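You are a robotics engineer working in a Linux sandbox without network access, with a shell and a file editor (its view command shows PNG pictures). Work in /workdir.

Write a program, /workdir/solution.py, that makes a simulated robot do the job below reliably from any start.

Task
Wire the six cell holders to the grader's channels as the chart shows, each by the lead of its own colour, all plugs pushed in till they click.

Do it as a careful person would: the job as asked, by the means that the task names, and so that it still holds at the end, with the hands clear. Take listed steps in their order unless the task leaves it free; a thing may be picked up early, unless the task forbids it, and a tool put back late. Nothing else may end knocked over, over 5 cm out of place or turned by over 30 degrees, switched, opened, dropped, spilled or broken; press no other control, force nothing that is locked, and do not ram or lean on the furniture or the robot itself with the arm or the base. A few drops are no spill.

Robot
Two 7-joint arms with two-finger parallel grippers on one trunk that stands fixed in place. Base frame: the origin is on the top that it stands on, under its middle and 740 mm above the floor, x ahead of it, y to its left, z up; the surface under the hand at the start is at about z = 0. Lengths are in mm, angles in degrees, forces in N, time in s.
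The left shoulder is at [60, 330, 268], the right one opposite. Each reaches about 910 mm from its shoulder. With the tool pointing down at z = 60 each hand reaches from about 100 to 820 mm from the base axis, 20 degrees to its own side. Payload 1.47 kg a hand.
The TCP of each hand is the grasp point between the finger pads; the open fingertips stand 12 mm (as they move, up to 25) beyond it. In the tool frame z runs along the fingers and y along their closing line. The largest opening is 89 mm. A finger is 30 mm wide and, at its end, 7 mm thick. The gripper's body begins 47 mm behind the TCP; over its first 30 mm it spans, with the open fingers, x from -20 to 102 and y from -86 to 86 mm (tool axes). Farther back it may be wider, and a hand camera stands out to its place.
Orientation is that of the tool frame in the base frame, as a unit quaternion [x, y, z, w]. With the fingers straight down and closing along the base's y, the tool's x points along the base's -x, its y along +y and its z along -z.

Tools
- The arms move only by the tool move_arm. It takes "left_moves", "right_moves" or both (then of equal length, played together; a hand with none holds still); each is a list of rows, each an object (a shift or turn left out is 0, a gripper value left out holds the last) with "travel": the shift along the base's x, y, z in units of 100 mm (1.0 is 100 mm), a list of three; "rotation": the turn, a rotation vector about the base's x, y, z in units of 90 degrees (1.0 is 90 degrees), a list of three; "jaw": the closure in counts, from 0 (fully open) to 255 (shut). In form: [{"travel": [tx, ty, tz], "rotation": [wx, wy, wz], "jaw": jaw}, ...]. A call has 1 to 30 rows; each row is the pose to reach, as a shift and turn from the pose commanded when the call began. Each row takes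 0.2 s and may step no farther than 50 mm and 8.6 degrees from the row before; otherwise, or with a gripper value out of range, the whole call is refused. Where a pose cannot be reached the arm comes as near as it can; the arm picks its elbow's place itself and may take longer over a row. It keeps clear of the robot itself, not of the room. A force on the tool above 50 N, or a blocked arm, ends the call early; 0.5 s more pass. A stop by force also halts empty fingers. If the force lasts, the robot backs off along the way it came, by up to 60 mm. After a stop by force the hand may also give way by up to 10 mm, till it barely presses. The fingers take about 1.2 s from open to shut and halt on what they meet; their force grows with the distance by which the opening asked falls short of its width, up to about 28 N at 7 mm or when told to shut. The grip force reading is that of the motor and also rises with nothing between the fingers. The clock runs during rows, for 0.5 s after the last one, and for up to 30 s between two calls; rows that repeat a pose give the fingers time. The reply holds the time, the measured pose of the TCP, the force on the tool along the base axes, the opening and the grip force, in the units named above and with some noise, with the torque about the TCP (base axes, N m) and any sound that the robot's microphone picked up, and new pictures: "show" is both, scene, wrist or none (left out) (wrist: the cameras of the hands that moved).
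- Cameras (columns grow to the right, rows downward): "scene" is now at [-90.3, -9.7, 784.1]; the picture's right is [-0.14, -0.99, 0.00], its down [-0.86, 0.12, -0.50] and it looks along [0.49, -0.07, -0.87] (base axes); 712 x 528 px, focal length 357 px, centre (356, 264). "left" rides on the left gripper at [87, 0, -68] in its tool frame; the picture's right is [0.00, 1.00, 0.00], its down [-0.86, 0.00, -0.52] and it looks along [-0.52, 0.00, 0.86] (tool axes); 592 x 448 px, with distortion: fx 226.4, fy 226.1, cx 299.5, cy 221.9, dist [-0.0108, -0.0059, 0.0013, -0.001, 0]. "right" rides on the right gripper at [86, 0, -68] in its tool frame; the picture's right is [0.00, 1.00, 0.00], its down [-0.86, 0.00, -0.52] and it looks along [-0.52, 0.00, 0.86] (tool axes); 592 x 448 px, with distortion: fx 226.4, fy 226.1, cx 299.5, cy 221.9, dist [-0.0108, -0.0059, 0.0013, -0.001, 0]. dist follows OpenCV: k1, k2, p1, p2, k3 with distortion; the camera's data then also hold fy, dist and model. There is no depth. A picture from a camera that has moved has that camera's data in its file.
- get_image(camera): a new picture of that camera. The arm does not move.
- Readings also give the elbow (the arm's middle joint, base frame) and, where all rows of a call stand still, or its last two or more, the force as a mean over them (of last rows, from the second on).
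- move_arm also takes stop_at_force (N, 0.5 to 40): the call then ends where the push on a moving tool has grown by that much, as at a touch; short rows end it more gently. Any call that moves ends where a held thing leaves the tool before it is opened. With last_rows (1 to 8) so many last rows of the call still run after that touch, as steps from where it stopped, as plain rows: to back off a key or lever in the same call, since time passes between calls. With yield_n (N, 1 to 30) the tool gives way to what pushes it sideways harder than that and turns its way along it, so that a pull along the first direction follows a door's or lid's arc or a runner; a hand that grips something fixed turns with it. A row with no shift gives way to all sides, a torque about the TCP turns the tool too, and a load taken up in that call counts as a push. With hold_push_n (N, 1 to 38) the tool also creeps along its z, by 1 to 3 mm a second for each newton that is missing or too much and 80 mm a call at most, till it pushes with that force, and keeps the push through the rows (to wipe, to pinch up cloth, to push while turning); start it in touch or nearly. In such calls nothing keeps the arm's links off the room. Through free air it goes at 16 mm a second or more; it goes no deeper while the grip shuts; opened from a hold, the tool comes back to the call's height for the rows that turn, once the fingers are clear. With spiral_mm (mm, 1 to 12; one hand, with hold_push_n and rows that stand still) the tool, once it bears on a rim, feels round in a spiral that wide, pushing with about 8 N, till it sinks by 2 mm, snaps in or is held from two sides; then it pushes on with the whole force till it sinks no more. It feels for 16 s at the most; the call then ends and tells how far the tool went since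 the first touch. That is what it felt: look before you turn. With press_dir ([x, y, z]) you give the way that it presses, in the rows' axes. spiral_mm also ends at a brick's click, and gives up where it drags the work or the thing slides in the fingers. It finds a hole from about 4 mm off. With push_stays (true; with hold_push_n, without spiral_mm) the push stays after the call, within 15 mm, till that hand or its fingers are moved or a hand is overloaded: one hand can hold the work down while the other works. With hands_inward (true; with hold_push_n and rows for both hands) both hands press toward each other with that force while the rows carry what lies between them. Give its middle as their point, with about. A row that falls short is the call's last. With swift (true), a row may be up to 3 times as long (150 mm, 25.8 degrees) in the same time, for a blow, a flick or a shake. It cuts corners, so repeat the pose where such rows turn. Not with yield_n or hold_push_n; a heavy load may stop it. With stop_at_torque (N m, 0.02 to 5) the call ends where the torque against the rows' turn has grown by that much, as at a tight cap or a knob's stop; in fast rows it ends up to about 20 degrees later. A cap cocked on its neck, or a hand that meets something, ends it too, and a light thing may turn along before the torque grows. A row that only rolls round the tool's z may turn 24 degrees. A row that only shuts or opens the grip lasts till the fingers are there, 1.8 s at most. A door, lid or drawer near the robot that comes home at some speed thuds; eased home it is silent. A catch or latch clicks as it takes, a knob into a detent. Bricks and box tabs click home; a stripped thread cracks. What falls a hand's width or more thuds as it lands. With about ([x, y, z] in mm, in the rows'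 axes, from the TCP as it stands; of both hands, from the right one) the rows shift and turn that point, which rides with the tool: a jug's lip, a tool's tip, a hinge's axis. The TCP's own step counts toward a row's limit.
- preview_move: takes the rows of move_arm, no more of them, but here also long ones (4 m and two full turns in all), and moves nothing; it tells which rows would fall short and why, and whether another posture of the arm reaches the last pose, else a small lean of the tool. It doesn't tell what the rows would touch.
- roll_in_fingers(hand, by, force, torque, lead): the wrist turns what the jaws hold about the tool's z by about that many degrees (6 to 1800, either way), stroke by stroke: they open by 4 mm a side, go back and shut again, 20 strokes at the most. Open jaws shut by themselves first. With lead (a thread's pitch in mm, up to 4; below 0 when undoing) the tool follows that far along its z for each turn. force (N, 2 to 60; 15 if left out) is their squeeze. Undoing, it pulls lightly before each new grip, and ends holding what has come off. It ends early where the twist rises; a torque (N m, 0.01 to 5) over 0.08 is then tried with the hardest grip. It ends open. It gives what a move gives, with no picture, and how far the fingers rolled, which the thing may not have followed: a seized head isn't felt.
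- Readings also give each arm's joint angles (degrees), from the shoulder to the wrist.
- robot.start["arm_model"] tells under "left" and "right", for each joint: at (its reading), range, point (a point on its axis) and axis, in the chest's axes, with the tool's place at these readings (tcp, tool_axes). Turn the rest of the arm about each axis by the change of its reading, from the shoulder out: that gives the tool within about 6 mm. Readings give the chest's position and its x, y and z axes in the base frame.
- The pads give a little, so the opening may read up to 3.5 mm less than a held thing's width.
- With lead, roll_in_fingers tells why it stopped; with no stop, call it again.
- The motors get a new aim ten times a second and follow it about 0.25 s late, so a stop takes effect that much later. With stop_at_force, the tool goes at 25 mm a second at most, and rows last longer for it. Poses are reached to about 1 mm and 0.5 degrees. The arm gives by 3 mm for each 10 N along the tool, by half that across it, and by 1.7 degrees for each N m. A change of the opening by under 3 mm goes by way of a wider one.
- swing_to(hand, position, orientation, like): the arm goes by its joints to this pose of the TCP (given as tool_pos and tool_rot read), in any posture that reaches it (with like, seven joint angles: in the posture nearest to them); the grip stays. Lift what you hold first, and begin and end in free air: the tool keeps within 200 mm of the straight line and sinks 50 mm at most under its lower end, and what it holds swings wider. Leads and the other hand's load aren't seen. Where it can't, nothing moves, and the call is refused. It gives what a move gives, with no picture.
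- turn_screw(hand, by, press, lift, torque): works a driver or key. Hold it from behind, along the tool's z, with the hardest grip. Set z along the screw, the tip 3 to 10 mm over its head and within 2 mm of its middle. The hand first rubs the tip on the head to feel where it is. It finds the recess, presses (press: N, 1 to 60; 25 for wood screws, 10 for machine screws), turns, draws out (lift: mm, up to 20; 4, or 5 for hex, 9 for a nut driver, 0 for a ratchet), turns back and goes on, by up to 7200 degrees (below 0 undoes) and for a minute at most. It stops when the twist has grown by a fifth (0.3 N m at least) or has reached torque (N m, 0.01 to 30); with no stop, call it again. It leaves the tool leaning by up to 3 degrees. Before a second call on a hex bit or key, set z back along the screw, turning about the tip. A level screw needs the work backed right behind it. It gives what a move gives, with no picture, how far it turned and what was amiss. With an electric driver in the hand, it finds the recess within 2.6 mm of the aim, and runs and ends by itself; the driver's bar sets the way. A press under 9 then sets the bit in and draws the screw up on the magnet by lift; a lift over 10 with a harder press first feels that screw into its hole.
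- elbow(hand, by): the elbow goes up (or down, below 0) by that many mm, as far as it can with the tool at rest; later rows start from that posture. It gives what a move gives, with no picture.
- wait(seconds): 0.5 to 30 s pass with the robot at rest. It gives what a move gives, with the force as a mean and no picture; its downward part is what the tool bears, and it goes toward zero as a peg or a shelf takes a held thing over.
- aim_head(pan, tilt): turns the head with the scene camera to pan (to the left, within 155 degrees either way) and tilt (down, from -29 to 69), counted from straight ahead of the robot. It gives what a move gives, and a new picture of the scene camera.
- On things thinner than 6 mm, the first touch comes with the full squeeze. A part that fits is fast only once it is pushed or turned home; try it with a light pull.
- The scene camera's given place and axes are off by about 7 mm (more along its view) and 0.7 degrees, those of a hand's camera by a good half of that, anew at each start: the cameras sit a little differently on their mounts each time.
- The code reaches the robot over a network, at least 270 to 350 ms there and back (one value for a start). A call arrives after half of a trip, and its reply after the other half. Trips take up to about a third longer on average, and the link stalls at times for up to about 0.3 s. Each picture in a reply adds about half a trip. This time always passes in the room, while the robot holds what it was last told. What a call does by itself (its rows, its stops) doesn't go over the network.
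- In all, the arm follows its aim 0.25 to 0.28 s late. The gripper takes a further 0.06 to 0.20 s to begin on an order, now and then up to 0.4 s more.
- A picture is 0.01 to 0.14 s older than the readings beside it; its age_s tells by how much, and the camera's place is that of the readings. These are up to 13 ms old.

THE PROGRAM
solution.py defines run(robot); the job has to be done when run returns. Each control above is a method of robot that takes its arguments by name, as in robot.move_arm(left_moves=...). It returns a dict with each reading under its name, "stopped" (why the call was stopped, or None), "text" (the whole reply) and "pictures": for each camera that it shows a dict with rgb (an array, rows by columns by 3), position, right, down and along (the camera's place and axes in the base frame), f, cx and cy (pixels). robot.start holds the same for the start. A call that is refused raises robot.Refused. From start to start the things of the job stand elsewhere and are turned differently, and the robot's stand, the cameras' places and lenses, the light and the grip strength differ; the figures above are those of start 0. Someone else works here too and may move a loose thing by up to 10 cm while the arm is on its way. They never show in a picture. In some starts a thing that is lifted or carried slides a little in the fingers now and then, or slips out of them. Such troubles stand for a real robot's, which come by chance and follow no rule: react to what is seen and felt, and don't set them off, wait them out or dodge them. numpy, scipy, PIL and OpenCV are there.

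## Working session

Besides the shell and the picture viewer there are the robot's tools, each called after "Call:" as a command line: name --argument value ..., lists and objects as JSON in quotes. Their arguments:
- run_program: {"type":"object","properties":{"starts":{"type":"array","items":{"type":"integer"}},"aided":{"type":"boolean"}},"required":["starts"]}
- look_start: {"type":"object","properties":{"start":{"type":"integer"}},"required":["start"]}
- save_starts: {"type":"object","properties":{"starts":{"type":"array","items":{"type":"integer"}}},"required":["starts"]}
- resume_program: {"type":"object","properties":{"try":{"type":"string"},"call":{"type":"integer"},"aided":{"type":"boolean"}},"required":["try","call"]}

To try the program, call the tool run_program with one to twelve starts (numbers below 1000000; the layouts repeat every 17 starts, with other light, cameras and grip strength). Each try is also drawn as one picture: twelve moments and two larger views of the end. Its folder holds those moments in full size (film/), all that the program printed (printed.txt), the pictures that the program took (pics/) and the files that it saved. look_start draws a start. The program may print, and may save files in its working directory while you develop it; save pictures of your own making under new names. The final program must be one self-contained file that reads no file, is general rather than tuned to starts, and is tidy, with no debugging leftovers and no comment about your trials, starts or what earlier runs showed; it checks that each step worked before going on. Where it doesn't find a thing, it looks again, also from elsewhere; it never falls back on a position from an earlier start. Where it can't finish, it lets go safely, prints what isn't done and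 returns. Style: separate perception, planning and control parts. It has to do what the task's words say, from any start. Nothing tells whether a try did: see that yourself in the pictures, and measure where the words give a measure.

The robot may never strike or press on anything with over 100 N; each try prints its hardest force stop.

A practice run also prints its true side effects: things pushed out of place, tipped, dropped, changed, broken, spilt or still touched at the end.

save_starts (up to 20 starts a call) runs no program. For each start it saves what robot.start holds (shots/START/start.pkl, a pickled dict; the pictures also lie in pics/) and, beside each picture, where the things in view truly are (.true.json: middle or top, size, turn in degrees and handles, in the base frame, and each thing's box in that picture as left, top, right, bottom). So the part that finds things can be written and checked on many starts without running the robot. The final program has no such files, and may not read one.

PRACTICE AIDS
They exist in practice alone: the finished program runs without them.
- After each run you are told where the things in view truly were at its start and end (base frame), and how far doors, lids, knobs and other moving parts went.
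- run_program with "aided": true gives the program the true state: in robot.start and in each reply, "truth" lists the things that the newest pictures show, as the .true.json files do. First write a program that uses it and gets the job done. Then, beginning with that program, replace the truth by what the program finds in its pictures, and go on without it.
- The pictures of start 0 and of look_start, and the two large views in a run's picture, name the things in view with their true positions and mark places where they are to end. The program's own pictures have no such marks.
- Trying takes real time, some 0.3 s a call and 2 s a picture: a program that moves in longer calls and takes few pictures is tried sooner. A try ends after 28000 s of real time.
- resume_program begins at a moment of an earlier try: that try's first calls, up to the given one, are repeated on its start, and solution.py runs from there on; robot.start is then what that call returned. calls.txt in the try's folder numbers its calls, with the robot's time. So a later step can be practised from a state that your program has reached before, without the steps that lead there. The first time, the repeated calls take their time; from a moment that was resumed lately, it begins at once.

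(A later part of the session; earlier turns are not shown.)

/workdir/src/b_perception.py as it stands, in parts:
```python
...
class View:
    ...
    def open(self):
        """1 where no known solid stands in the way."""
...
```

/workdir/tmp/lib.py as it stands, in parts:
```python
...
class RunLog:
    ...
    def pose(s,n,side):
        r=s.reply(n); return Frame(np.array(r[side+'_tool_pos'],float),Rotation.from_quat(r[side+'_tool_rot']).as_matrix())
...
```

```bash
cd /workdir; cat src/d_planning.py
```

```text
# ======================================================================================
# Planning
# ======================================================================================

SIDES = {"left": 1, "right": -1}
CAMERA_IN_TOOL = np.array([87.0, 0.0, -68.0])
WRIST_IN_TOOL = np.array([0.0, 0.0, -240.0])
REACH = 700.0  # of the wrist from the shoulder
HIGH_REACH = 670.0  # the same, high above the shoulder
NEAREST = 185.0  # of the TCP to the axis of its arm's foot
NEAREST_TO_OTHER = 148.0
NEAREST_CAMERA = 120.0
WRIST_TURN = (16.0, 318.0)  # of the hand from the line of its arm, outward
CRUISE_HEIGHT = 130.0
CARRY_HEIGHT = 100.0
HAULING_HEIGHT = 572.0
HOVER = 50.0
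ROLLS = (7, -7, 12, -12, 16, -16, 19, -19, 22, -22, 25, -25)
WIDE_OPENING, NARROW_OPENING, CABLE_OPENING = 28.0, 20.0, 16.0
LOW_TIPS, HIGH_TIPS = 1.8, 4.4  # above the bench; the high ones clear a cable that lies on it
CLOSE_VIEWS = (((15, 0, 190), -8), ((-65, 55, 190), 0), ((-65, -55, 190), 0))  # camera, pitch
CLOSE_SHIFTS = ((0, 0), (0, 45), (0, -45), (-45, 0), (-30, 90), (-30, -90), (-90, 0))
SWEEPS = range(5, 61, 5)
GRIP_BEHIND_MIDDLE = 6.5
STAGING_DISTANCE = 100.0
DEEPEST_HOLD = 27.0  # of the plug's axis beyond the TCP
HANGING_TAIL = np.array([-50.0, 0.0, 0.0])  # where the cable of a lifted plug hangs, in its frame
OPEN_BENCH = 170.0  # so far from the sockets, cables can be lifted clear of the seated plugs


def tool_pose(position, yaw=0.0, pitch=0.0, roll=0.0):
    """With all angles 0 the fingers point down and the camera looks ahead."""
    lean = Rotation.from_euler("ZYX", [yaw, -pitch, roll], degrees=True).as_matrix()
    return Frame(np.asarray(position, float), lean @ FINGERS_DOWN)


def viewpoint(camera, yaw=0.0, pitch=0.0):
    """The tool pose that puts the hand's camera at a place."""
    axes = tool_pose(camera, yaw, pitch).axes
    return Frame(np.asarray(camera, float) - axes @ CAMERA_IN_TOOL, axes)


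def moved(pose, shift):
    return Frame(pose.origin + shift, pose.axes)


def backed(pose, distance):
    """Drawn back along the fingers."""
    return moved(pose, -distance * pose.axes[:, 2])


def at_height(pose, height):
    return Frame(np.r_[pose.origin[:2], height], pose.axes)


def parking_pose(side):
    return tool_pose([290, 470 * SIDES[side], 320], 60 * SIDES[side])


def ready_pose(side):
    return tool_pose([290, 150 * SIDES[side], 280], 20 * SIDES[side])


def calibration_poses(rail, side):
    """Views of the sockets from several sides; the first allows for a roughly known rail."""
    sign = SIDES[side]
    views = (((-190, 0, 165), 0, 10), ((-135, 40, 110), 0, 0), ((-180, 65, 85), 5, 28),
             ((-110, -75, 150), 55, 0), ((-120, 40, 165), 25, -14), ((-130, 170, 110), 30, 5))
    return [viewpoint(rail.frame.to_base(np.multiply(camera, [1, sign, 1])),
                      rail.frame.heading + sign * yaw, pitch) for camera, yaw, pitch in views]


def overview_pose(rail, side, y, height=330):
    y = SIDES[side] * np.clip(SIDES[side] * y, -150, 240)
    return viewpoint([max(rail.frame.origin[0] - 205, 195), y, height], pitch=-7)


def inspection_pose(rail, indices):
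    """The camera straight above the boots of these sockets' plugs."""
    camera = rail.frame.to_base([-30, SOCKET_Y[indices].mean(), 145])
    return viewpoint(camera, rail.frame.heading + 180, -12)


def pose_for(plug_frame, hold):
    """The tool pose that brings a plug, held so in the tool frame, to a frame."""
    axes = plug_frame.axes @ hold.axes.T
    return Frame(plug_frame.origin - axes @ hold.origin, axes)


def square_axes(backward):
    """The axes of a plug that lies square in the fingers, in the tool frame."""
    return FINGERS_DOWN @ turn("z", 180 * backward)


def squared(hold):
    return Frame(hold.origin, square_axes(hold.axes[0, 0] > 0))


@cache
def loop_shapes(first, second):
    """Outlines that the slack of a lead between two sockets may take, in the rail's frame."""
    angles = np.linspace(0, np.pi, 25)
    share = angles / (2 * np.pi) + (1 - np.cos(angles)) / 4
    across = SOCKET_Y[first] + share * (SOCKET_Y[second] - SOCKET_Y[first])
    return [np.float32([[60, across[0]],
                        *zip(-45 - depth * np.sin(angles), across + skew * np.sin(angles) ** 2),
                        [60, across[-1]]])
            for depth, skew in product((55, 85, 130, 185), (-35, 0, 35))]


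@cache
def hand_points(opening):
    return np.concatenate([edge_points(part, 7) for part in hand_parts(opening) + [CAMERA_HOUSING]])


@dataclass(frozen=True)
class Arm:
    """Where an arm can hold its hand."""

    side: str
    shoulder: Frame

    def azimuth(self, pose):
        return heading_of(pose.origin - self.shoulder.origin)

    def radius(self, pose):
        return np.linalg.norm((pose.origin - self.shoulder.origin)[:2])

    def angles(self, pose):
        """Yaw, pitch and roll; the yaw is counted the way that this arm's wrist can turn."""
        yaw, tilt, roll = Rotation.from_matrix(pose.axes @ FINGERS_DOWN).as_euler("ZYX", degrees=True)
        middle = self.azimuth(pose) + 150.0 * SIDES[self.side]
        return np.array([middle + wrapped(yaw - middle), -tilt, roll])

    def stretch(self, pose):
        return np.linalg.norm(pose.to_base(WRIST_IN_TOOL) - self.shoulder.origin)

    def wrist_turn(self, pose):
        return SIDES[self.side] * (self.angles(pose)[0] - self.azimuth(pose))

    def swing(self, start, end):
        """How far the hand has to turn between two poses."""
        return abs(self.angles(end)[0] - self.angles(start)[0])

    def reaches(self, pose, spare=0.0):
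        return (self.radius(pose) > NEAREST + spare and self.stretch(pose) < REACH - spare
                and WRIST_TURN[0] < self.wrist_turn(pose) < WRIST_TURN[1])

    def raised(self, pose, height):
        """A pose at a greater height, and as much nearer to the shoulder as that takes."""
        inward = (self.shoulder.origin - pose.origin) * [1, 1, 0]
        poses = [moved(at_height(pose, height), share * inward) for share in np.linspace(0, 0.6, 25)]
        return next((pose for pose in poses if self.stretch(pose) < HIGH_REACH), poses[-1])

    def posture(self, pose):
        """Rough joint angles that hold a pose with the elbow up and a little outward."""
        inward = -SIDES[self.side] * self.azimuth(pose)
        return [inward + 25.0, -30.0, -25.0, 130.0, -10.0, 80.0, self.wrist_turn(pose) - 180.0]


@dataclass
class Grasp:
    """The fingers come down so far off the pose, and slide to it; that sweeps cables away."""

    arm: Arm
    pose: Frame
    hold: Frame
    opening: float
    cost: float
    sweep: np.ndarray = field(default_factory=lambda: np.zeros(3))
    hindrance: float = 0.0

    @property
    def entry(self):
        return moved(self.pose, self.sweep)

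    @property
    def is_plain(self):
        return self.opening == WIDE_OPENING and not self.sweep.any()

    def among(self, cables):
        """The grasp with the length of cable that the fingers would meet on their way down.

        What comes between the pads counts most; under the tips a cable is only pushed down.
        """
        x, y, z = self.entry.to_local(cables).T
        reached = ramp(fingertip_depth(self.opening) - z + CABLE_RADIUS, 0.3, 2.5) * (np.abs(x) < 16)
        weights = np.interp(np.abs(y) - self.opening / 2, (0, 2, 7.5, 9), (1, 0.25, 0.25, 0))
        length = cable_length(reached * weights)
        return replace(self, hindrance=length, cost=self.cost + 12 * length)


@dataclass
class Pick:
    """Take a plug to a socket; unless direct, only to where it can be gripped for that."""

    target: Plug
    grasp: Grasp
    socket: int
    direct: bool
    cost: float
    haul: bool = False  # on the way, pull the whole lead out and lay its other plug in the open


@dataclass
class Draw:
    """Take a lead by its cable, draw its end out from where it lies and lay it in the open."""

    target: Spot
    grasp: Grasp
    cost: float


@dataclass
class Sockets:
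    """The sockets of one lead."""

    open: list
    filled: list

    @property
    def both(self):
        return tuple(sorted(self.open + self.filled))

    def other_than(self, socket):
        return sum(self.both) - socket


@dataclass
class Obstacles:
    """The frames of plugs, and points of cables."""

    seated: list
    loose: list
    cables: np.ndarray = field(default_factory=NO_CABLES.copy)


class Planner:
    """Chooses grasps and places that the arms can reach without touching anything else."""

    def __init__(self, rail, arms):
        self.rail, self.arms = rail, arms

    def clearance(self, pose, opening, plugs):
        """The least distance from the hand to the fixed things and to plugs at these frames."""
        points = pose.to_base(hand_points(round(opening)))
        boxes = [(self.rail.frame, *box) for box in RAIL_BOXES]
        boxes += [(arm.shoulder, *ARM_FOOT) for arm in self.arms]
        boxes += [(level_frame([0, 0, 0], 0), *HEAD_POST)]
        boxes += [(frame, (BOOT_END, -6.5, -6.5), (PIN_TIP - 4, 6.5, 6.5)) for frame in plugs
                  if np.linalg.norm(frame.origin - pose.origin) < 110]
        return min(np.linalg.norm(np.maximum(np.maximum(low - local, local - high), 0), axis=1).min()
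                   for frame, low, high in boxes for local in [frame.to_local(points)])

    def within_reach(self, arm, pose):
        camera = Frame(pose.to_base(CAMERA_IN_TOOL), pose.axes)
        return arm.reaches(pose) and all(
            other.radius(pose) > NEAREST_TO_OTHER and other.radius(camera) > NEAREST_CAMERA
            for other in self.arms)

    def has_room(self, grasp, obstacles, nudging=False):
        """With nudging, the fingers may push loose plugs away as they slide."""
        plugs = obstacles.seated + obstacles.loose
        tests = [(backed(grasp.entry, distance), plugs) for distance in (0, 15, 30)]
        tests += [(grasp.pose, obstacles.seated if nudging else plugs)] * bool(grasp.sweep.any())
        return self.within_reach(grasp.arm, grasp.entry) and all(
            self.clearance(pose, grasp.opening, frames) > 1.5 for pose, frames in tests)

    def close_looks(self, arm, point, yaw):
        """Poses that show a place of the bench from three sides, with about this yaw."""
        hidden_from = max(-self.rail.frame.to_local(point)[0] - 30, 0)
        for shift, twist in product(CLOSE_SHIFTS, sorted(range(-180, 180, 20), key=abs)):
            around = level_frame(np.r_[point[:2], self.rail.bench_z], yaw + twist)
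            poses = [viewpoint(around.to_base(np.add(camera, [*shift, 0])), around.heading, pitch)
                     for camera, pitch in CLOSE_VIEWS]
            if all(self.rail.frame.to_local(pose.to_base(CAMERA_IN_TOOL))[0] < hidden_from
                   and self.within_reach(arm, pose) and self.clearance(pose, FULL_OPENING, []) > 12
                   for pose in poses):
                return poses
        return None

    # ---- the order of the leads ----

    def harm(self, sockets, plug, its_sockets):
        """The extra steps that a loose plug is likely to need once a lead hangs between these
        sockets: that may come to lie on it, or around it and hold it back on a long way."""
        place = self.rail.frame.to_local(plug.frame.origin)
        depths = np.array([cv2.pointPolygonTest(loop, place[:2].tolist(), True)
                           for loop in loop_shapes(*sockets)])
        apart = abs(SOCKET_Y[list(sockets)].mean() - SOCKET_Y[list(its_sockets)].mean())
        covered = ramp(np.abs(depths), 35, 15) * (0.7 + ramp(-place[0], 110, 60))
        return np.mean(covered + ramp(depths, -25, 0) * apart / 330)

    def ranks(self, plugs, sockets):
        """For each lead, the extra steps that it would cost in all to do it first.

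        sockets holds the pair of each lead that is still to be done.
        """
        harms = {(first, later): sum(self.harm(sockets[first], plug, sockets[later])
                                     for plug in plugs if plug.colour == later)
                 for first, later in permutations(sockets, 2)}
        totals = {order: sum(harms[pair] for pair in combinations(order, 2))
                  for order in permutations(sockets)}
        return {colour: min(total for order, total in totals.items() if order[0] == colour)
                - min(totals.values()) for colour in sockets}

    def overhangs(self, socket, plug):
        """How much a plug in this socket and its tail would hang over a loose one (0 to 1)."""
        x, y, _ = self.rail.socket(socket).to_local(plug.frame.origin)
        return ramp(abs(y), 55, 25) * ramp(-x, 150, 80)

    # ---- plugs ----

    def grasp_at(self, arm, frame, backward, roll, opening, tip_gap):
        """The fingers astride the plug's body, their tips so far above its lower face."""
        rolled = frame.axes @ turn("x", roll)
        raised = BODY_HALF[2] * (np.cos(np.radians(roll)) + abs(np.sin(np.radians(roll))) - 1)
        frame = Frame(frame.origin + 0.8 * raised * UP, rolled)
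        height = fingertip_depth(opening) + tip_gap - BODY_HALF[2]
        pose = Frame(frame.to_base([-GRIP_BEHIND_MIDDLE, 0, height]), rolled @ square_axes(backward).T)
        lowest = pose.to_base(hand_points(round(opening)))[:, 2].min()
        pose = backed(pose, max(self.rail.bench_z + tip_gap - lowest, 0) / rolled[2, 2])
        cost = 3 * abs(roll) + 0.15 * roll ** 2 + 5 * backward + 8 * (opening < WIDE_OPENING) + 3 * tip_gap
        return Grasp(arm, pose, pose.holding(frame), opening, cost)

    def plug_grasp(self, arm, frame, backward, obstacles):
        """The best grasp that has room, or None."""
        openings = (WIDE_OPENING, NARROW_OPENING)
        low, high = ([self.grasp_at(arm, frame, backward, 0, opening, tip_gap) for opening in openings]
                     for tip_gap in (LOW_TIPS, HIGH_TIPS))
        if not self.within_reach(arm, low[0].pose):
            return None
        rolled = [self.grasp_at(arm, frame, backward, roll, NARROW_OPENING, LOW_TIPS * (abs(roll) < 10))
                  for roll in ROLLS]
        x, y, z = frame.to_local(obstacles.cables).T
        on_top = cable_length((np.abs(x) < PIN_TIP) & (np.abs(y) < 5) & (z > 1))
        plain = [replace(grasp, cost=grasp.cost + 9 * on_top) for grasp in low + high + rolled]
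        swept = [replace(grasp, sweep=offset * direction(frame.heading),
                         cost=grasp.cost + 50 + 0.3 * offset)
                 for grasp, offset in product(high, SWEEPS)]
        grasps = sorted((grasp.among(obstacles.cables) for grasp in plain + swept
                         if grasp.hold.origin[2] < DEEPEST_HOLD), key=lambda grasp: grasp.cost)
        roomy = (grasp for grasp in grasps if self.has_room(grasp, obstacles))
        nudging = (replace(grasp, cost=grasp.cost + 180) for grasp in grasps
                   if grasp.sweep.any() and self.has_room(grasp, obstacles, nudging=True))
        return next(chain(roomy, nudging), None)

    def awkwardness(self, arm, pose):
        """A cost for being stretched out or near the foot of either arm."""
        apart = min(arm.radius(pose) for arm in self.arms)
        return 0.3 * max(arm.stretch(pose) - 600, 0) + 0.6 * max(NEAREST + 60 - apart, 0)

    def picks(self, plug, sockets, obstacles, arms=None):
        """The ways to bring a plug to one of these sockets; both arms reach the channels."""
        for arm, backward in product(arms or self.arms, (False, True)):
            grasp = self.plug_grasp(arm, plug.frame, backward, obstacles)
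            for socket in sockets if grasp else ():
                pose = pose_for(self.rail.seated_plug(socket), grasp.hold)
                swing = arm.swing(grasp.pose, pose)
                direct = arm.reaches(pose)
                cost = (grasp.cost + 0.15 * swing + 100 * (not direct) + 60 * (socket in HOLDERS)
                        + self.awkwardness(arm, pose) + self.awkwardness(arm, grasp.pose))
                if swing < 200 or len(sockets) > 1:
                    yield Pick(plug, grasp, socket, direct, cost)

    def goes_straight(self, frame, sockets, obstacles):
        """Whether a plug laid at this frame could be gripped well for one of these sockets, even
        if its cable turns it somewhat."""
        return all(any(pick.direct and pick.grasp.is_plain for pick in
                       self.picks(Plug("", level_frame(frame.origin, frame.heading + twist)), sockets, obstacles))
                   for twist in (30, -30))

    def staging_frame(self, socket):
        return moved(self.rail.socket(socket), -STAGING_DISTANCE * self.rail.frame.axes[:, 0])

    def staging_pose(self, socket, hold):
        return at_height(pose_for(self.staging_frame(socket), squared(hold)), CARRY_HEIGHT)

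    def insertion_pose(self, socket, hold, obstacles):
        """The tool's pose with the plug home, or None if the plug sits too badly for that.

        A slightly tipped plug straightens itself in the socket; only the rest is made up for.
        """
        level = squared(hold).axes
        tip = Rotation.from_matrix(level.T @ hold.axes).as_rotvec(degrees=True)[1]
        axes = level @ turn("y", tip - np.clip(tip, -6, 4))
        straightened = Frame(hold.to_base([PIN_TIP, 0, 0]) - PIN_TIP * axes[:, 0], axes)
        pose = pose_for(self.rail.seated_plug(socket), straightened)
        fits = abs(tip) < 25 and hold.origin[2] < DEEPEST_HOLD
        return pose if fits and self.clearance(pose, 13, obstacles.seated) > 0.5 else None

    def pressing_grasp(self, socket):
        """A grasp of the plug that sits in a socket."""
        grasps = []
        for arm, backward in product(self.arms, (False, True)):
            axes = square_axes(backward)
            hold = Frame(axes @ [GRIP_BEHIND_MIDDLE + 1, 0, -20], axes)
            pose = pose_for(self.rail.seated_plug(socket), hold)
            cost = arm.stretch(pose) + 10 * backward + 1000 * (not arm.reaches(pose))
            grasps.append(Grasp(arm, pose, hold, WIDE_OPENING, cost))
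        return min(grasps, key=lambda grasp: grasp.cost)

    # ---- cables ----

    def cable_grasp(self, arm, spot, backward):
        """The fingers astride a cable; the hold tells where its plug lies once it is laid out."""
        tips = max(spot.frame.origin[2] - 6, self.rail.bench_z + 0.2)
        pose = Frame(np.r_[spot.frame.origin[:2], tips + fingertip_depth(CABLE_OPENING)],
                     spot.frame.axes @ square_axes(backward).T)
        axes = square_axes(backward)
        hold = Frame(axes @ [0.9 * spot.along, 0, BODY_HALF[2] - fingertip_depth(CABLE_OPENING)], axes)
        return Grasp(arm, pose, hold, CABLE_OPENING, 5 * backward + self.awkwardness(arm, pose))

    def draw(self, pieces, along, obstacles, arms=None):
        """The best way to take a cable about so far from its plug, or None.

        pieces holds spots, each with the points of the other cables about it.
        """
        draws = [Draw(spot, grasp, grasp.cost + 500 * spot.clutter + 0.6 * abs(spot.along - along))
                 for (spot, cables), arm, backward in product(pieces, arms or self.arms, (False, True))
                 for grasp in [self.cable_grasp(arm, spot, backward).among(cables)]]
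        return next((draw for draw in sorted(draws, key=lambda draw: draw.cost)
                     if self.has_room(draw.grasp, obstacles)), None)

    def leashed(self, pose, sockets, along):
        """A pose, brought as near to a lead's seated end as a grip so far from the loose one needs."""
        for index in sockets.filled:
            span = pose.origin - self.rail.socket(index).origin
            leash = 0.85 * (CABLE_LENGTH - along)
            level = np.sqrt(max(leash ** 2 - span[2] ** 2, 50.0 ** 2))
            pose = moved(pose, -span * [1, 1, 0] * max(1 - level / np.linalg.norm(span[:2]), 0))
        return pose

    def in_the_open(self, arm, pose):
        """A pose, shifted away from the rail toward the open bench as far as the arm gets."""
        lacking = max(OPEN_BENCH + self.rail.frame.to_local(pose.origin)[0], 0)
        poses = [moved(pose, -shift * self.rail.frame.axes[:, 0]) for shift in np.linspace(lacking, 0, 8)]
        return next((pose for pose in poses if self.within_reach(arm, pose)), poses[-1])

    def drawing_way(self, draw, goal, sockets):
        """Out, up till the plug hangs free, across, and down on an arc that keeps its cable taut."""
        along, hold = draw.target.along, draw.grasp.hold
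        ahead = goal.to_base(hold.origin * [1, 1, 0]) - goal.origin
        height = goal.origin[2] + along + 50
        out = self.in_the_open(draw.grasp.arm, at_height(draw.grasp.pose, CARRY_HEIGHT))
        arc = [moved(goal, ahead * (1 - np.sin(angle)) + (0.85 * along * np.cos(angle) + 10) * UP)
               for angle in np.radians([0, 30, 60, 90])]
        way = [at_height(draw.grasp.pose, CARRY_HEIGHT - 20), out, at_height(out, height),
               at_height(arc[0], height), *arc]
        return [self.leashed(pose, sockets, along) for pose in way]

    def remoteness(self, places):
        """A cost for laying a plug so near to the robot that it may end out of reach."""
        feet = [np.linalg.norm((places - arm.shoulder.origin)[:, :2], axis=1) for arm in self.arms]
        return 2.0 * np.maximum(NEAREST + 90 - np.min(feet, 0), 0) + 2.5 * np.maximum(200 - places[:, 0], 0)

    def hauling_way(self, arm, start, hold, socket, last_socket, crowding):
        """The way up that lifts a lead by one plug till it hangs free, and the way down that sets
        the other plug on a free place and lays the cable from there toward the socket."""
        end = self.staging_pose(socket, hold)
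        tail = end.carrying(squared(hold)).to_base(HANGING_TAIL)
        places = self.rail.frame.to_base([[-distance, y, BODY_HALF[2] - SOCKET_HEIGHT] for distance, y
                                          in product(range(130, 271, 20), range(-420, 421, 20))])
        spans = np.linalg.norm((places - tail)[:, :2], axis=1)
        tops = [at_height(moved(end, place - tail), HAULING_HEIGHT) for place in places]
        costs = (self.remoteness(places) + 0.5 * np.abs(spans - 250)
                 + 0.5 * np.linalg.norm(places - self.rail.socket(last_socket).origin, axis=1)
                 + [1000 * (arm.stretch(top) > HIGH_REACH or not self.within_reach(arm, top)
                            or arm.swing(top, end) > 90) for top in tops])
        costs += sum(1500 * crowding([level_frame(place, heading) for place in places])
                     for heading in range(0, 360, 90))
        best = costs.argmin()
        out = self.in_the_open(arm, at_height(start, CARRY_HEIGHT + 20))
        up = [at_height(start, CARRY_HEIGHT), out, *(arm.raised(out, z) for z in (400, HAULING_HEIGHT))]
        touching = self.rail.bench_z + CABLE_LENGTH
        return [*up, tops[best]], [at_height(tops[best], touching), at_height(end, touching - spans[best]), end]

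    def resting_pose(self, arm, hold, near, sockets, obstacles, crowding):
        """The tool pose that lays a held plug on a free place of the bench, not far from where
        it is now, from where it can go straight to one of its sockets; None if there is none."""
        frames = [self.rail.frame.carrying(level_frame([-distance, y, BODY_HALF[2] - SOCKET_HEIGHT], heading))
                  for distance, y, heading in product(range(90, 311, 20), range(-420, 421, 20),
                                                      range(0, 360, 45))]
        along = abs(hold.origin[0])
        landings = np.array([frame.origin + along * UP for frame in frames])
        hands = np.array([pose_for(frame, hold).origin for frame in frames])
        costs = np.linalg.norm((hands - near.origin)[:, :2], axis=1) + 6000 * crowding(frames)
        costs += self.remoteness(landings) + 0.4 * np.linalg.norm(landings - self.rail.socket(sockets.open[0]).origin, axis=1)
        for index, places in product(sockets.filled, (landings, hands)):
            span = np.linalg.norm(places - self.rail.socket(index).origin, axis=1)
            costs += 6 * np.maximum(span - 0.8 * (CABLE_LENGTH - along), 0)
        for index in np.argsort(costs)[:500]:
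            pose = pose_for(frames[index], hold)
            if (arm.reaches(pose, spare=20) and self.awkwardness(arm, pose) < 25
                    and arm.swing(near, pose) < 150
                    and self.clearance(pose, WIDE_OPENING, obstacles.seated + obstacles.loose) > 8
                    and self.goes_straight(frames[index], sockets.open, obstacles)):
                return pose
        return None
```

```bash
cd /workdir; cat dev/build.sh dev/wrap.py tmp/dry.py tmp/t65.py tmp/t53.py tmp/ed.py; ls; ls tries 2>/dev/null | tail -30
```

```text
#!/bin/sh
# build.sh [extra.py]: development build of solution.py
cd /workdir
cat src/[a-z]_*.py $1 dev/wrap.py > solution.py && python -c "import ast;ast.parse(open('solution.py').read())" && wc -l solution.py


# ---------------- development wrapper ----------------
import pickle as _pickle, time as _time, traceback as _tb
np.set_printoptions(precision=1, suppress=True, linewidth=220, legacy='1.25')
_CALLS = []
_LOG = open('log.txt', 'w')
MOST_ROUNDS = globals().get('DEV_ROUNDS', 26)
def log(*a):
    print('[%d]' % len(_CALLS), *[round(x, 2) if isinstance(x, (float, np.floating)) else x for x in a], flush=True, file=_LOG)
def dev_look(job):
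    job.rig.robot.get_image(camera='scene')
def _strip(r):
    r = dict(r)
    r['pictures'] = {k: {a: b for a, b in v.items() if a != 'rgb'} for k, v in r.get('pictures', {}).items()}
    return r
class _Tap:
    def __init__(s, robot):
        s.r = robot; s.start = robot.start; s.Refused = robot.Refused
    def __getattr__(s, name):
        def f(**kw):
            r = getattr(s.r, name)(**kw)
            _CALLS.append((name, kw, _strip(r)))
            if r.get('heard') and 'hold_push_n' not in kw: log('HEARD', r['heard'])
            if r.get('stopped') and 'hold_push_n' not in kw: log('STOPPED', r['stopped'])
            return r
        return f
_run = globals().get('dev_run', run)
def run(robot):
    t = _time.time()
    try:
        _run(_Tap(robot))
    except Exception:
        print(_tb.format_exc())
    finally:
        _pickle.dump((_strip(robot.start), _CALLS), open('log.pkl', 'wb'))
        print('real', round(_time.time() - t), 'cpu', round(_time.process_time()), 'calls', len(_CALLS), 'clock', _CALLS[-1][2].get('clock') if _CALLS else 0)
# kinematic dry run with stubbed perception: catches coding errors only
import sys; sys.path.insert(0,'tmp')
import lib
from lib import *
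import random
import t41
L,RAIL,_=t41.setup('021_start0'); RAIL.holder_colours=dict(zip(HOLDERS,['red','white','blue','yellow','green','purple'])); L.rail=RAIL; L.mounts={'left':np.zeros(6),'right':np.zeros(6)}
PIC=loadpic('shots/0/pics/000_right')
class Refused(Exception): pass
class Fake:
    Refused=Refused
    def __init__(s,seed):
        s.start=L.start; s.st={k:v for k,v in L.start.items()}; s.rng=random.Random(seed); s.n=0; s.cable=False
    def rep(s,side=None,show='none',**k):
        r=dict(s.st); r.update(stopped=None,heard=None,pictures={side:PIC} if show!='none' else {}); r.update(k); s.n+=1; return r
    def swing_to(s,**k): json.dumps(k); return s.rep()
    def get_image(s,camera): return s.rep()
    def aim_head(s,pan,tilt): return s.rep('scene','scene')
    def move_arm(s,show='none',**k):
        side='left' if 'left_moves' in k else 'right'; rows=k[side+'_moves']; assert 1<=len(rows)<=30
        json.dumps(k)
        pt,pr=np.zeros(3),Rotation.identity()
        for r in rows:
            t=np.array(r.get('travel',[0,0,0]))*100; R=Rotation.from_rotvec(np.array(r.get('rotation',[0,0,0]))*90,degrees=True)
            if np.linalg.norm(t-pt)>50 or np.degrees((R*pr.inv()).magnitude())>8.6: raise AssertionError('step %s %s'%(t-pt,np.degrees((R*pr.inv()).magnitude())))
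            pt,pr=t,R
            if 'jaw' in r:
                w=89*(1-r['jaw']/255)
                s.st[side+'_width']=w if w>1 else (3.0 if s.cable else 13.0)
        p=np.array(s.st[side+'_tool_pos'])+pt; extra={}
        if 'hold_push_n' in k:
            p=p+14*np.array(k['press_dir']); extra['heard']='a snap' if s.rng.random()<.8 else None
        s.st[side+'_tool_pos']=p.tolist(); s.st[side+'_tool_rot']=(pr*Rotation.from_quat(s.st[side+'_tool_rot'])).as_quat().tolist()
        s.st[side+'_mean force']=[0,0,s.rng.choice([0,2,3,5])]
        if k.get('stop_at_force')==3.5 and s.rng.random()<.06: extra['stopped']='force'
        if s.rng.random()<.003: extra['heard']='a pop'
        return s.rep(side,show,**extra)
lib.find_rail=lambda v:L.rail; lib.read_chart=lambda v,r:['white','red','yellow','blue','green','purple']
lib.snap_rail=lambda v,r:r; lib.calibrate=lambda s,r:(r,L.mounts,{'left':20,'right':20})
allp=find_plugs(View(PIC,None,RAIL.solids()),L.rail,COLOURS); print(len(allp))
lib.dev_look=lambda j:print('haul')
lib.find_plugs=lambda v,r,c:[replace(p) for p in allp if p.colour in c and random.random()<.7]
lib.fit_plug=lambda v,c,p,b,r:min((q for q in allp if q.colour==c),key=lambda q:np.linalg.norm(q.frame.origin-p)); lib.find_held_plug=lambda v,e,w:(0.,2.)
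def fc(v,around,b):
    g=plane_grid([40,1.5,0],[0,-1,0],[-1,0,0],(3,80),1.5).reshape(-1,3)
    own=around.to_base(g)*[1,1,0]+[0,0,b+1.8]
    cr=around.carrying(level_frame([random.uniform(-20,60),0,0],random.uniform(0,180))).to_base(g)*[1,1,0]+[0,0,b+14]
    d={c:np.zeros((0,3)) for c in COLOURS}; d[JOB[0].cur]=own; d['red' if JOB[0].cur!='red' else 'blue']=cr
    return d
lib.find_cables=fc
ol=Job.look_closely
def lc(s,t): s.cur=t.target.colour; return ol(s,t)
Job.look_closely=lc
lib.socket_gap=lambda v,r,i,c:(0.5 if random.random()<.9 else 3.) if i in JOB[0].seated else None
JOB=[None]
oi=Job.__init__
def init(s,r): oi(s,r); JOB[0]=s
Job.__init__=init
od=Job.draw_out
def dr(s,t):
    s.rig.robot.cable=True
    try: od(s,t); print('drew')
    finally: s.rig.robot.cable=False
Job.draw_out=dr
for seed in range(int(sys.argv[1])):
    r=Fake(seed); random.seed(seed); lib.run(r); print(r.n,'calls')

exec(open('/workdir/tmp/lib.py').read())
for d in sys.argv[1:]:
    L=RunLog(d)
    for n,(name,kw,r) in enumerate(L.calls,1):
        if 'hold_push_n' in kw:
            side='left' if 'left_moves' in kw else 'right'
            P=[L.pose(k,side).origin for k in range(n-1,n+4)]
            rows=L.calls[n+1][1].get(side+'_moves')
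            print(d[4:],n,side[0],'sp' if 'spiral_mm' in kw else '  ','push',P[1]-P[0],'F',r[side+'_force'],'open',P[2]-P[1],'asked',np.array(rows[-1].get('travel',[0,0,0]))*100,'went',P[3]-P[2],L.reply(n+2)[side+'_force'],'next',P[4]-P[3])
exec(open('/workdir/tmp/lib.py').read())
import re
for d in sys.argv[1:]:
    L=RunLog(d); L.calib(); hist={}
    for n in range(1,len(L.calls)+1):
        r=L.reply(n)
        if not r.get('pictures'): continue
        for t in r.get('truth',[]):
            if t['name'].endswith('plug'):
                p=L.rail.frame.to_local(t['centre']); i=np.abs(SOCKET_Y-p[1]).argmin()
                if p[0]>-24 and abs(p[2])<3 and abs(p[1]-SOCKET_Y[i])<3:
                    h=hist.setdefault(int(i),[]); v=round(float(p[0]),1)
                    if not h or abs(h[-1][1]-v)>.5: h.append((n,v))
    gaps={int(t.split()[1]):t.split()[2] for n,t in L.lines('gap')}
    print(d)
    for i in sorted(hist): print('  ',i,hist[i],'seen gap',gaps.get(i))
def sub(f,a,b,n=1):
    s=open(f).read(); assert s.count(a)>=1,(f,a); 
    if n==1: assert s.count(a)==1,(f,a,s.count(a))
    open(f,'w').write(s.replace(a,b))
def cut(f,a,b,new=''):
    s=open(f).read(); i=s.index(a); j=s.index(b,i); open(f,'w').write(s[:i]+new+s[j:])
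A,B,C,P,E_,J=['/workdir/src/'+f for f in ('a_model.py','b_perception.py','c_plugs.py','d_planning.py','e_control.py','f_job.py')]
dev
pics
runs
shots
solution.py
src
start0
tmp
```

```bash
cd /workdir; ls runs | tail -30; python tmp/t65.py $(ls runs | grep '^025' | head -12) 2>&1 | grep -v ' sp ' | head -40; python tmp/t65.py 025_start51 | head -14
```

```text
023_start16
023_start2
023_start4
023_start6
023_start7
023_start9
024_start36
024_start37
024_start38
024_start39
024_start40
024_start41
024_start42
024_start43
024_start44
024_start45
024_start47
024_start49
025_start51
025_start52
025_start55
025_start57
025_start58
025_start60
025_start63
025_start65
025_start66
025_start67
025_start72
025_start75
start55 360 l    push [ 1.1 -0.1  0.2] F [-19.1, -0.3, 8.4] open [-0.1  0.   0. ] asked [-6.1 -0.   6. ] went [ 3.9 -0.3  5.6] [0.5, 0.2, 0.4] next [ 0.4  0.8 67.9]
start55 369 l    push [ 0.7 -0.1  0. ] F [-20.0, 3.8, 6.9] open [ 0.  -0.1  0.1] asked [-6.  -0.1  6.1] went [ 4.6 -0.2  6.5] [0.0, 0.4, -0.6] next [-1.1 -0.2 69.1]
start55 381 r    push [1.7 0.2 0. ] F [-20.5, -4.5, 11.4] open [-0.1  0.   0.1] asked [-6.1 -0.   6.1] went [3.6 0.4 2.1] [-2.9, 0.8, -0.7] next [ 0.1 -0.2  0.1]
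start55 399 r    push [ 1.   0.  -0.4] F [-19.5, -0.7, 6.9] open [-0.1  0.  -0.1] asked [-6.1 -0.   5.9] went [ 2.8 -0.2  5.4] [0.0, 0.5, -0.2] next [ 0.9 -0.1 69.6]
start55 408 r    push [ 0.6  0.2 -0.2] F [-20.4, -1.4, 9.8] open [0. 0. 0.] asked [-6. -0.  6.] went [ 2.2 -0.7  6.1] [-0.2, 0.2, 0.0] next [ 0.1  0.  68. ]
start55 416 r    push [ 0.8 -0.1 -0.2] F [-20.4, -2.8, 10.9] open [-0.1  0.   0.1] asked [-6.1 -0.   6.1] went [2.1 0.6 6.5] [-0.8, -0.1, -0.2] next [ 0.1  0.6 67.6]
start55 424 r    push [ 0.8  0.3 -0.1] F [-19.7, -2.3, 12.2] open [-0.1 -0.1  0. ] asked [-6.1 -0.1  6. ] went [3.3 0.6 6.6] [-0.5, -0.6, -0.5] next [ 0.3 -0.3 68.8]
start55 433 r    push [ 0.8 -0.1 -0.9] F [-20.3, 1.0, 11.0] open [-0.1  0.   0. ] asked [-6.1 -0.   6. ] went [ 4.6 -0.1  7.1] [-0.2, 0.0, -0.2] next [-2.6 -1.  68.2]
start55 443 r    push [ 0.7  0.3 -0.1] F [-20.2, -0.1, 14.0] open [-0.1 -0.1  0. ] asked [-6.1 -0.1  6. ] went [ 2.8 -0.6  5.5] [-0.1, -0.6, 1.2] next [ 0.3  1.4 70.8]
start55 452 r    push [ 0.4 -0.1 -0.1] F [-19.1, 0.3, 12.2] open [-0.1  0.   0. ] asked [-6.1 -0.   6. ] went [ 2.7 -0.1  6. ] [0.1, -1.2, 0.2] next [-0.6 -0.1 67.5]
start55 461 r    push [ 0.9  0.  -0.5] F [-20.6, -1.7, 8.2] open [0.  0.  0.1] asked [-6.  -0.   6.1] went [ 2.5 -0.2  6.7] [-1.3, -1.0, 1.1] next [-0.7 -0.6 66.2]
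start51 34 l sp push [16.   0.1 -0.3] F [-0.8, -0.4, 0.5] open [0. 0. 0.] asked [-6.  0.  6.] went [-5.8  0.4  5.5] [-0.2, -0.1, -0.6] next [-0.1  0.3 67.4]
start51 54 l sp push [15.3  0.3 -1.1] F [-0.8, 0.5, -0.4] open [0. 0. 0.] asked [-6.  0.  6.] went [-6.6  0.1  5.5] [0.7, 0.2, 0.1] next [ 0.5  0.4 68.4]
start51 84 r sp push [16.1  0.6 -1.1] F [-1.4, -0.6, 1.5] open [0.1 0.  0. ] asked [-5.9  0.   6. ] went [-6.3  0.4  6.5] [-0.3, -0.2, 0.3] next [ 0.1 -0.2 67.1]
start51 124 l sp push [15.  -0.4 -0.5] F [-0.9, 0.2, -1.0] open [0. 0. 0.] asked [-6.  0.  6.] went [-6.1  0.2  6.1] [0.4, -0.4, 0.4] next [ 1.1 -0.5 68.2]
start51 145 l sp push [16.4  0.3  0. ] F [-1.0, -0.4, 0.3] open [0. 0. 0.] asked [-6.  0.  6.] went [-6.1 -0.4  6.4] [0.3, -0.1, 0.5] next [-1.  -0.2 67.4]
start51 164 l sp push [15.8 -1.2  1.3] F [-1.9, -0.3, 0.1] open [0. 0. 0.] asked [-6.  0.  6.] went [-5.4 -0.1  5.9] [0.6, 0.1, -0.3] next [-1.2  0.5 62.6]
start51 186 r sp push [15.6  0.8  0. ] F [-1.7, 1.0, 0.3] open [0. 0. 0.] asked [-6.  0.  6.] went [-6.1 -0.7  6. ] [-0.3, -1.0, -0.2] next [ 0.5  0.2 66.6]
start51 207 r sp push [17.2 -0.7  2.1] F [-1.6, -0.4, 0.1] open [0.1 0.1 0. ] asked [-5.9  0.1  6. ] went [-6.   0.3  5.7] [-0.3, -0.1, 1.0] next [-0.4 -0.3 66.9]
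start51 228 r sp push [17.   0.  -0.4] F [-0.3, -0.7, 0.6] open [0.  0.1 0. ] asked [-6.   0.1  6. ] went [-6.1 -0.1  5.5] [-0.5, -0.1, -0.5] next [-0.3  0.  67. ]
start51 267 r sp push [16.4  0.   1.3] F [-1.5, 0.1, 0.3] open [0. 0. 0.] asked [-6.  0.  6.] went [-5.7 -0.3  5.8] [-0.7, 0.6, -0.1] next [-0.2  0.2 71.4]
start51 301 l sp push [19.1  0.5 -2.2] F [-1.3, 0.3, 0.3] open [ 0.   0.1 -0.1] asked [-6.   0.1  5.9] went [-5.6 -0.2  6.4] [0.4, -1.1, 0.3] next [ 0.3  0.  68.4]
start51 357 r sp push [16.4  0.  -0.5] F [-1.6, 0.1, 1.3] open [ 0.   0.  -0.1] asked [-6.   0.   5.9] went [-6.5  0.2  5.7] [0.4, -0.5, -0.3] next [ 0.5 -0.3 69.3]
start51 377 r sp push [16.3  0.   0.6] F [-1.9, 0.3, 0.1] open [0. 0. 0.] asked [-6.  0.  6.] went [-6.   0.6  5.6] [0.4, -0.2, -0.3] next [ 0.6  0.5 66.1]
```

```bash
cd /workdir; cat > tmp/t66.py <<'E'
exec(open('/workdir/tmp/lib.py').read())
for d in sys.argv[1:]:
    try: L=RunLog(d)
    except Exception as e: continue
    for n,(name,kw,r) in enumerate(L.calls,1):
        if 'hold_push_n' in kw:
            side='left' if 'left_moves' in kw else 'right'
            F=np.array(r[side+'_force']); way=np.array(kw['press_dir'])
            if abs(F@way)<3: continue
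            for k in range(n,min(n+3,len(L.calls))):
                rows=L.calls[k][1].get(side+'_moves')
                if rows and 'travel' in rows[-1]:
                    asked=np.array(rows[-1]['travel'])*100; went=L.pose(k+1,side).origin-L.pose(n,side).origin
                    print(d,n,kw.get('spiral_mm'),'F',F,'off',went-asked,'ratio %.2f'%(-(went-asked)@way/(F@way)),r.get('heard'),L.calls[k][2]['stopped'], '|', (r['stopped'] or '')[:60])
                    break
E
python tmp/t66.py $(ls runs | grep -E '^02[345]')
```

```text
023_start7 79 4 F [-3.3  1.3  0.3] off [-1.   0.2  0.8] ratio -0.29 snap None | stopped in row 15 (right hand): it sank and bears again, or 
024_start38 502 1 F [-7.4 -2.2  3.3] off [ 2.9  0.4 -0.5] ratio 0.39 None None | 
024_start38 510 1 F [-9.9  3.   6.5] off [ 3.6 -0.8 -1.7] ratio 0.36 None None | 
024_start38 519 1 F [-7.  -2.6  1. ] off [  5.    3.  -50.5] ratio 0.72 None stopped in row 2 (left hand): the force on the tool changed by as much as was asked; the commanded pose now lies on the row's line, as far along as the tool got | 
024_start38 537 1 F [-5.6  4.2 -5.2] off [  3.8  -0.9 -40.5] ratio 0.68 None stopped in row 2 (right hand): the force on the tool changed by as much as was asked; the commanded pose now lies on the row's line, as far along as the tool got | 
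024_start38 555 1 F [-6.1 -2.7  1.6] off [ 2.7  1.8 -0.1] ratio 0.44 None None | 
024_start38 564 1 F [-5.8 -5.   1.5] off [ 4.4  1.8 -0.1] ratio 0.76 None None | 
024_start38 573 1 F [-8.6 -1.   2.4] off [ 2.7 -0.   1.6] ratio 0.31 None None | 
024_start38 583 1 F [-5.7 -4.6  0.7] off [3.8 2.4 1.3] ratio 0.67 None None | 
024_start38 592 1 F [-4.5 -4.9  0. ] off [2.9 0.6 1.8] ratio 0.64 None None | 
024_start39 405 1 F [-7.2 -2.9 -1.9] off [4.6 1.1 2.6] ratio 0.64 None None | 
024_start39 415 1 F [-9.2  4.9  1.8] off [ 4.4 -1.1  2.1] ratio 0.48 None None | 
024_start39 424 1 F [-5.4 -1.2  2.3] off [3.3 0.8 0.4] ratio 0.61 None None | 
024_start39 433 1 F [-5.8  0.8  4.3] off [ 3.  -1.1  1.1] ratio 0.52 None None | 
024_start39 443 1 F [-6.7 -3.5  0.5] off [3.7 1.  0.9] ratio 0.55 None None | 
024_start41 445 1 F [-6.7 -0.8 -2. ] off [3.8 0.4 2.6] ratio 0.57 None None | 
024_start41 454 1 F [-6.6 -0.6  0. ] off [3.1 1.9 0.6] ratio 0.47 None None | 
024_start41 463 1 F [-7.6 -2.3  7.4] off [ 2.1  1.4 -1.1] ratio 0.27 None None | 
024_start41 470 1 F [-9.4  4.1  4.5] off [  3.8  -2.1 -29.6] ratio 0.40 None stopped in row 2 (right hand): the force on the tool changed by as much as was asked; the commanded pose now lies on the row's line, as far along as the tool got | 
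024_start41 481 1 F [-8.2 -1.3  7.2] off [ 2.   0.4 -0.9] ratio 0.24 None None | 
024_start41 490 1 F [-7.3  0.5  0.8] off [3.1 0.4 2. ] ratio 0.42 None None | 
024_start41 499 1 F [-7.5 -0.3  2.3] off [4.6 0.4 1.9] ratio 0.61 None None | 
024_start41 509 1 F [-4.9 -1.   0.9] off [4.8 0.7 1.7] ratio 0.98 None None | 
024_start41 518 1 F [-8.9  0.7  3.3] off [ 4.8 -0.5  2.2] ratio 0.54 None None | 
024_start47 195 4 F [-12.5   0.6   0.9] off [ 5.6 -0.5  2.5] ratio 0.45 None None | 
024_start47 204 7 F [-9.3  3.6  0.2] off [ 5.4 -2.3  2.8] ratio 0.58 None None | 
025_start55 360 None F [-19.1  -0.3   8.4] off [ 9.9 -0.3 -0.4] ratio 0.52 None None | 
025_start55 369 None F [-20.    3.8   6.9] off [10.6 -0.2  0.5] ratio 0.53 None None | 
025_start55 381 None F [-20.5  -4.5  11.4] off [ 9.6  0.4 -3.9] ratio 0.47 None stopped in row 2 (right hand): the force on the tool changed by as much as was asked; the commanded pose now lies on the row's line, as far along as the tool got | 
025_start55 399 None F [-19.5  -0.7   6.9] off [ 8.8 -0.2 -0.6] ratio 0.45 None None | 
025_start55 408 None F [-20.4  -1.4   9.8] off [ 8.2 -0.7  0.1] ratio 0.40 None None | 
025_start55 416 None F [-20.4  -2.8  10.9] off [8.1 0.6 0.5] ratio 0.40 None None | 
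025_start55 424 None F [-19.7  -2.3  12.2] off [9.3 0.6 0.6] ratio 0.47 None None | 
025_start55 433 None F [-20.3   1.   11. ] off [10.6 -0.1  1.1] ratio 0.52 None None | 
025_start55 443 None F [-20.2  -0.1  14. ] off [ 8.8 -0.6 -0.5] ratio 0.43 None None | 
025_start55 452 None F [-19.1   0.3  12.2] off [ 8.7 -0.1  0. ] ratio 0.45 None None | 
025_start55 461 None F [-20.6  -1.7   8.2] off [ 8.5 -0.2  0.7] ratio 0.41 None None | 
025_start60 323 4 F [-9.4 -2.4  3. ] off [4.1 1.9 2.4] ratio 0.44 None None | 
025_start60 332 7 F [-9.2  4.7 -1.1] off [ 5.3 -3.1  2.8] ratio 0.58 None None | 
```

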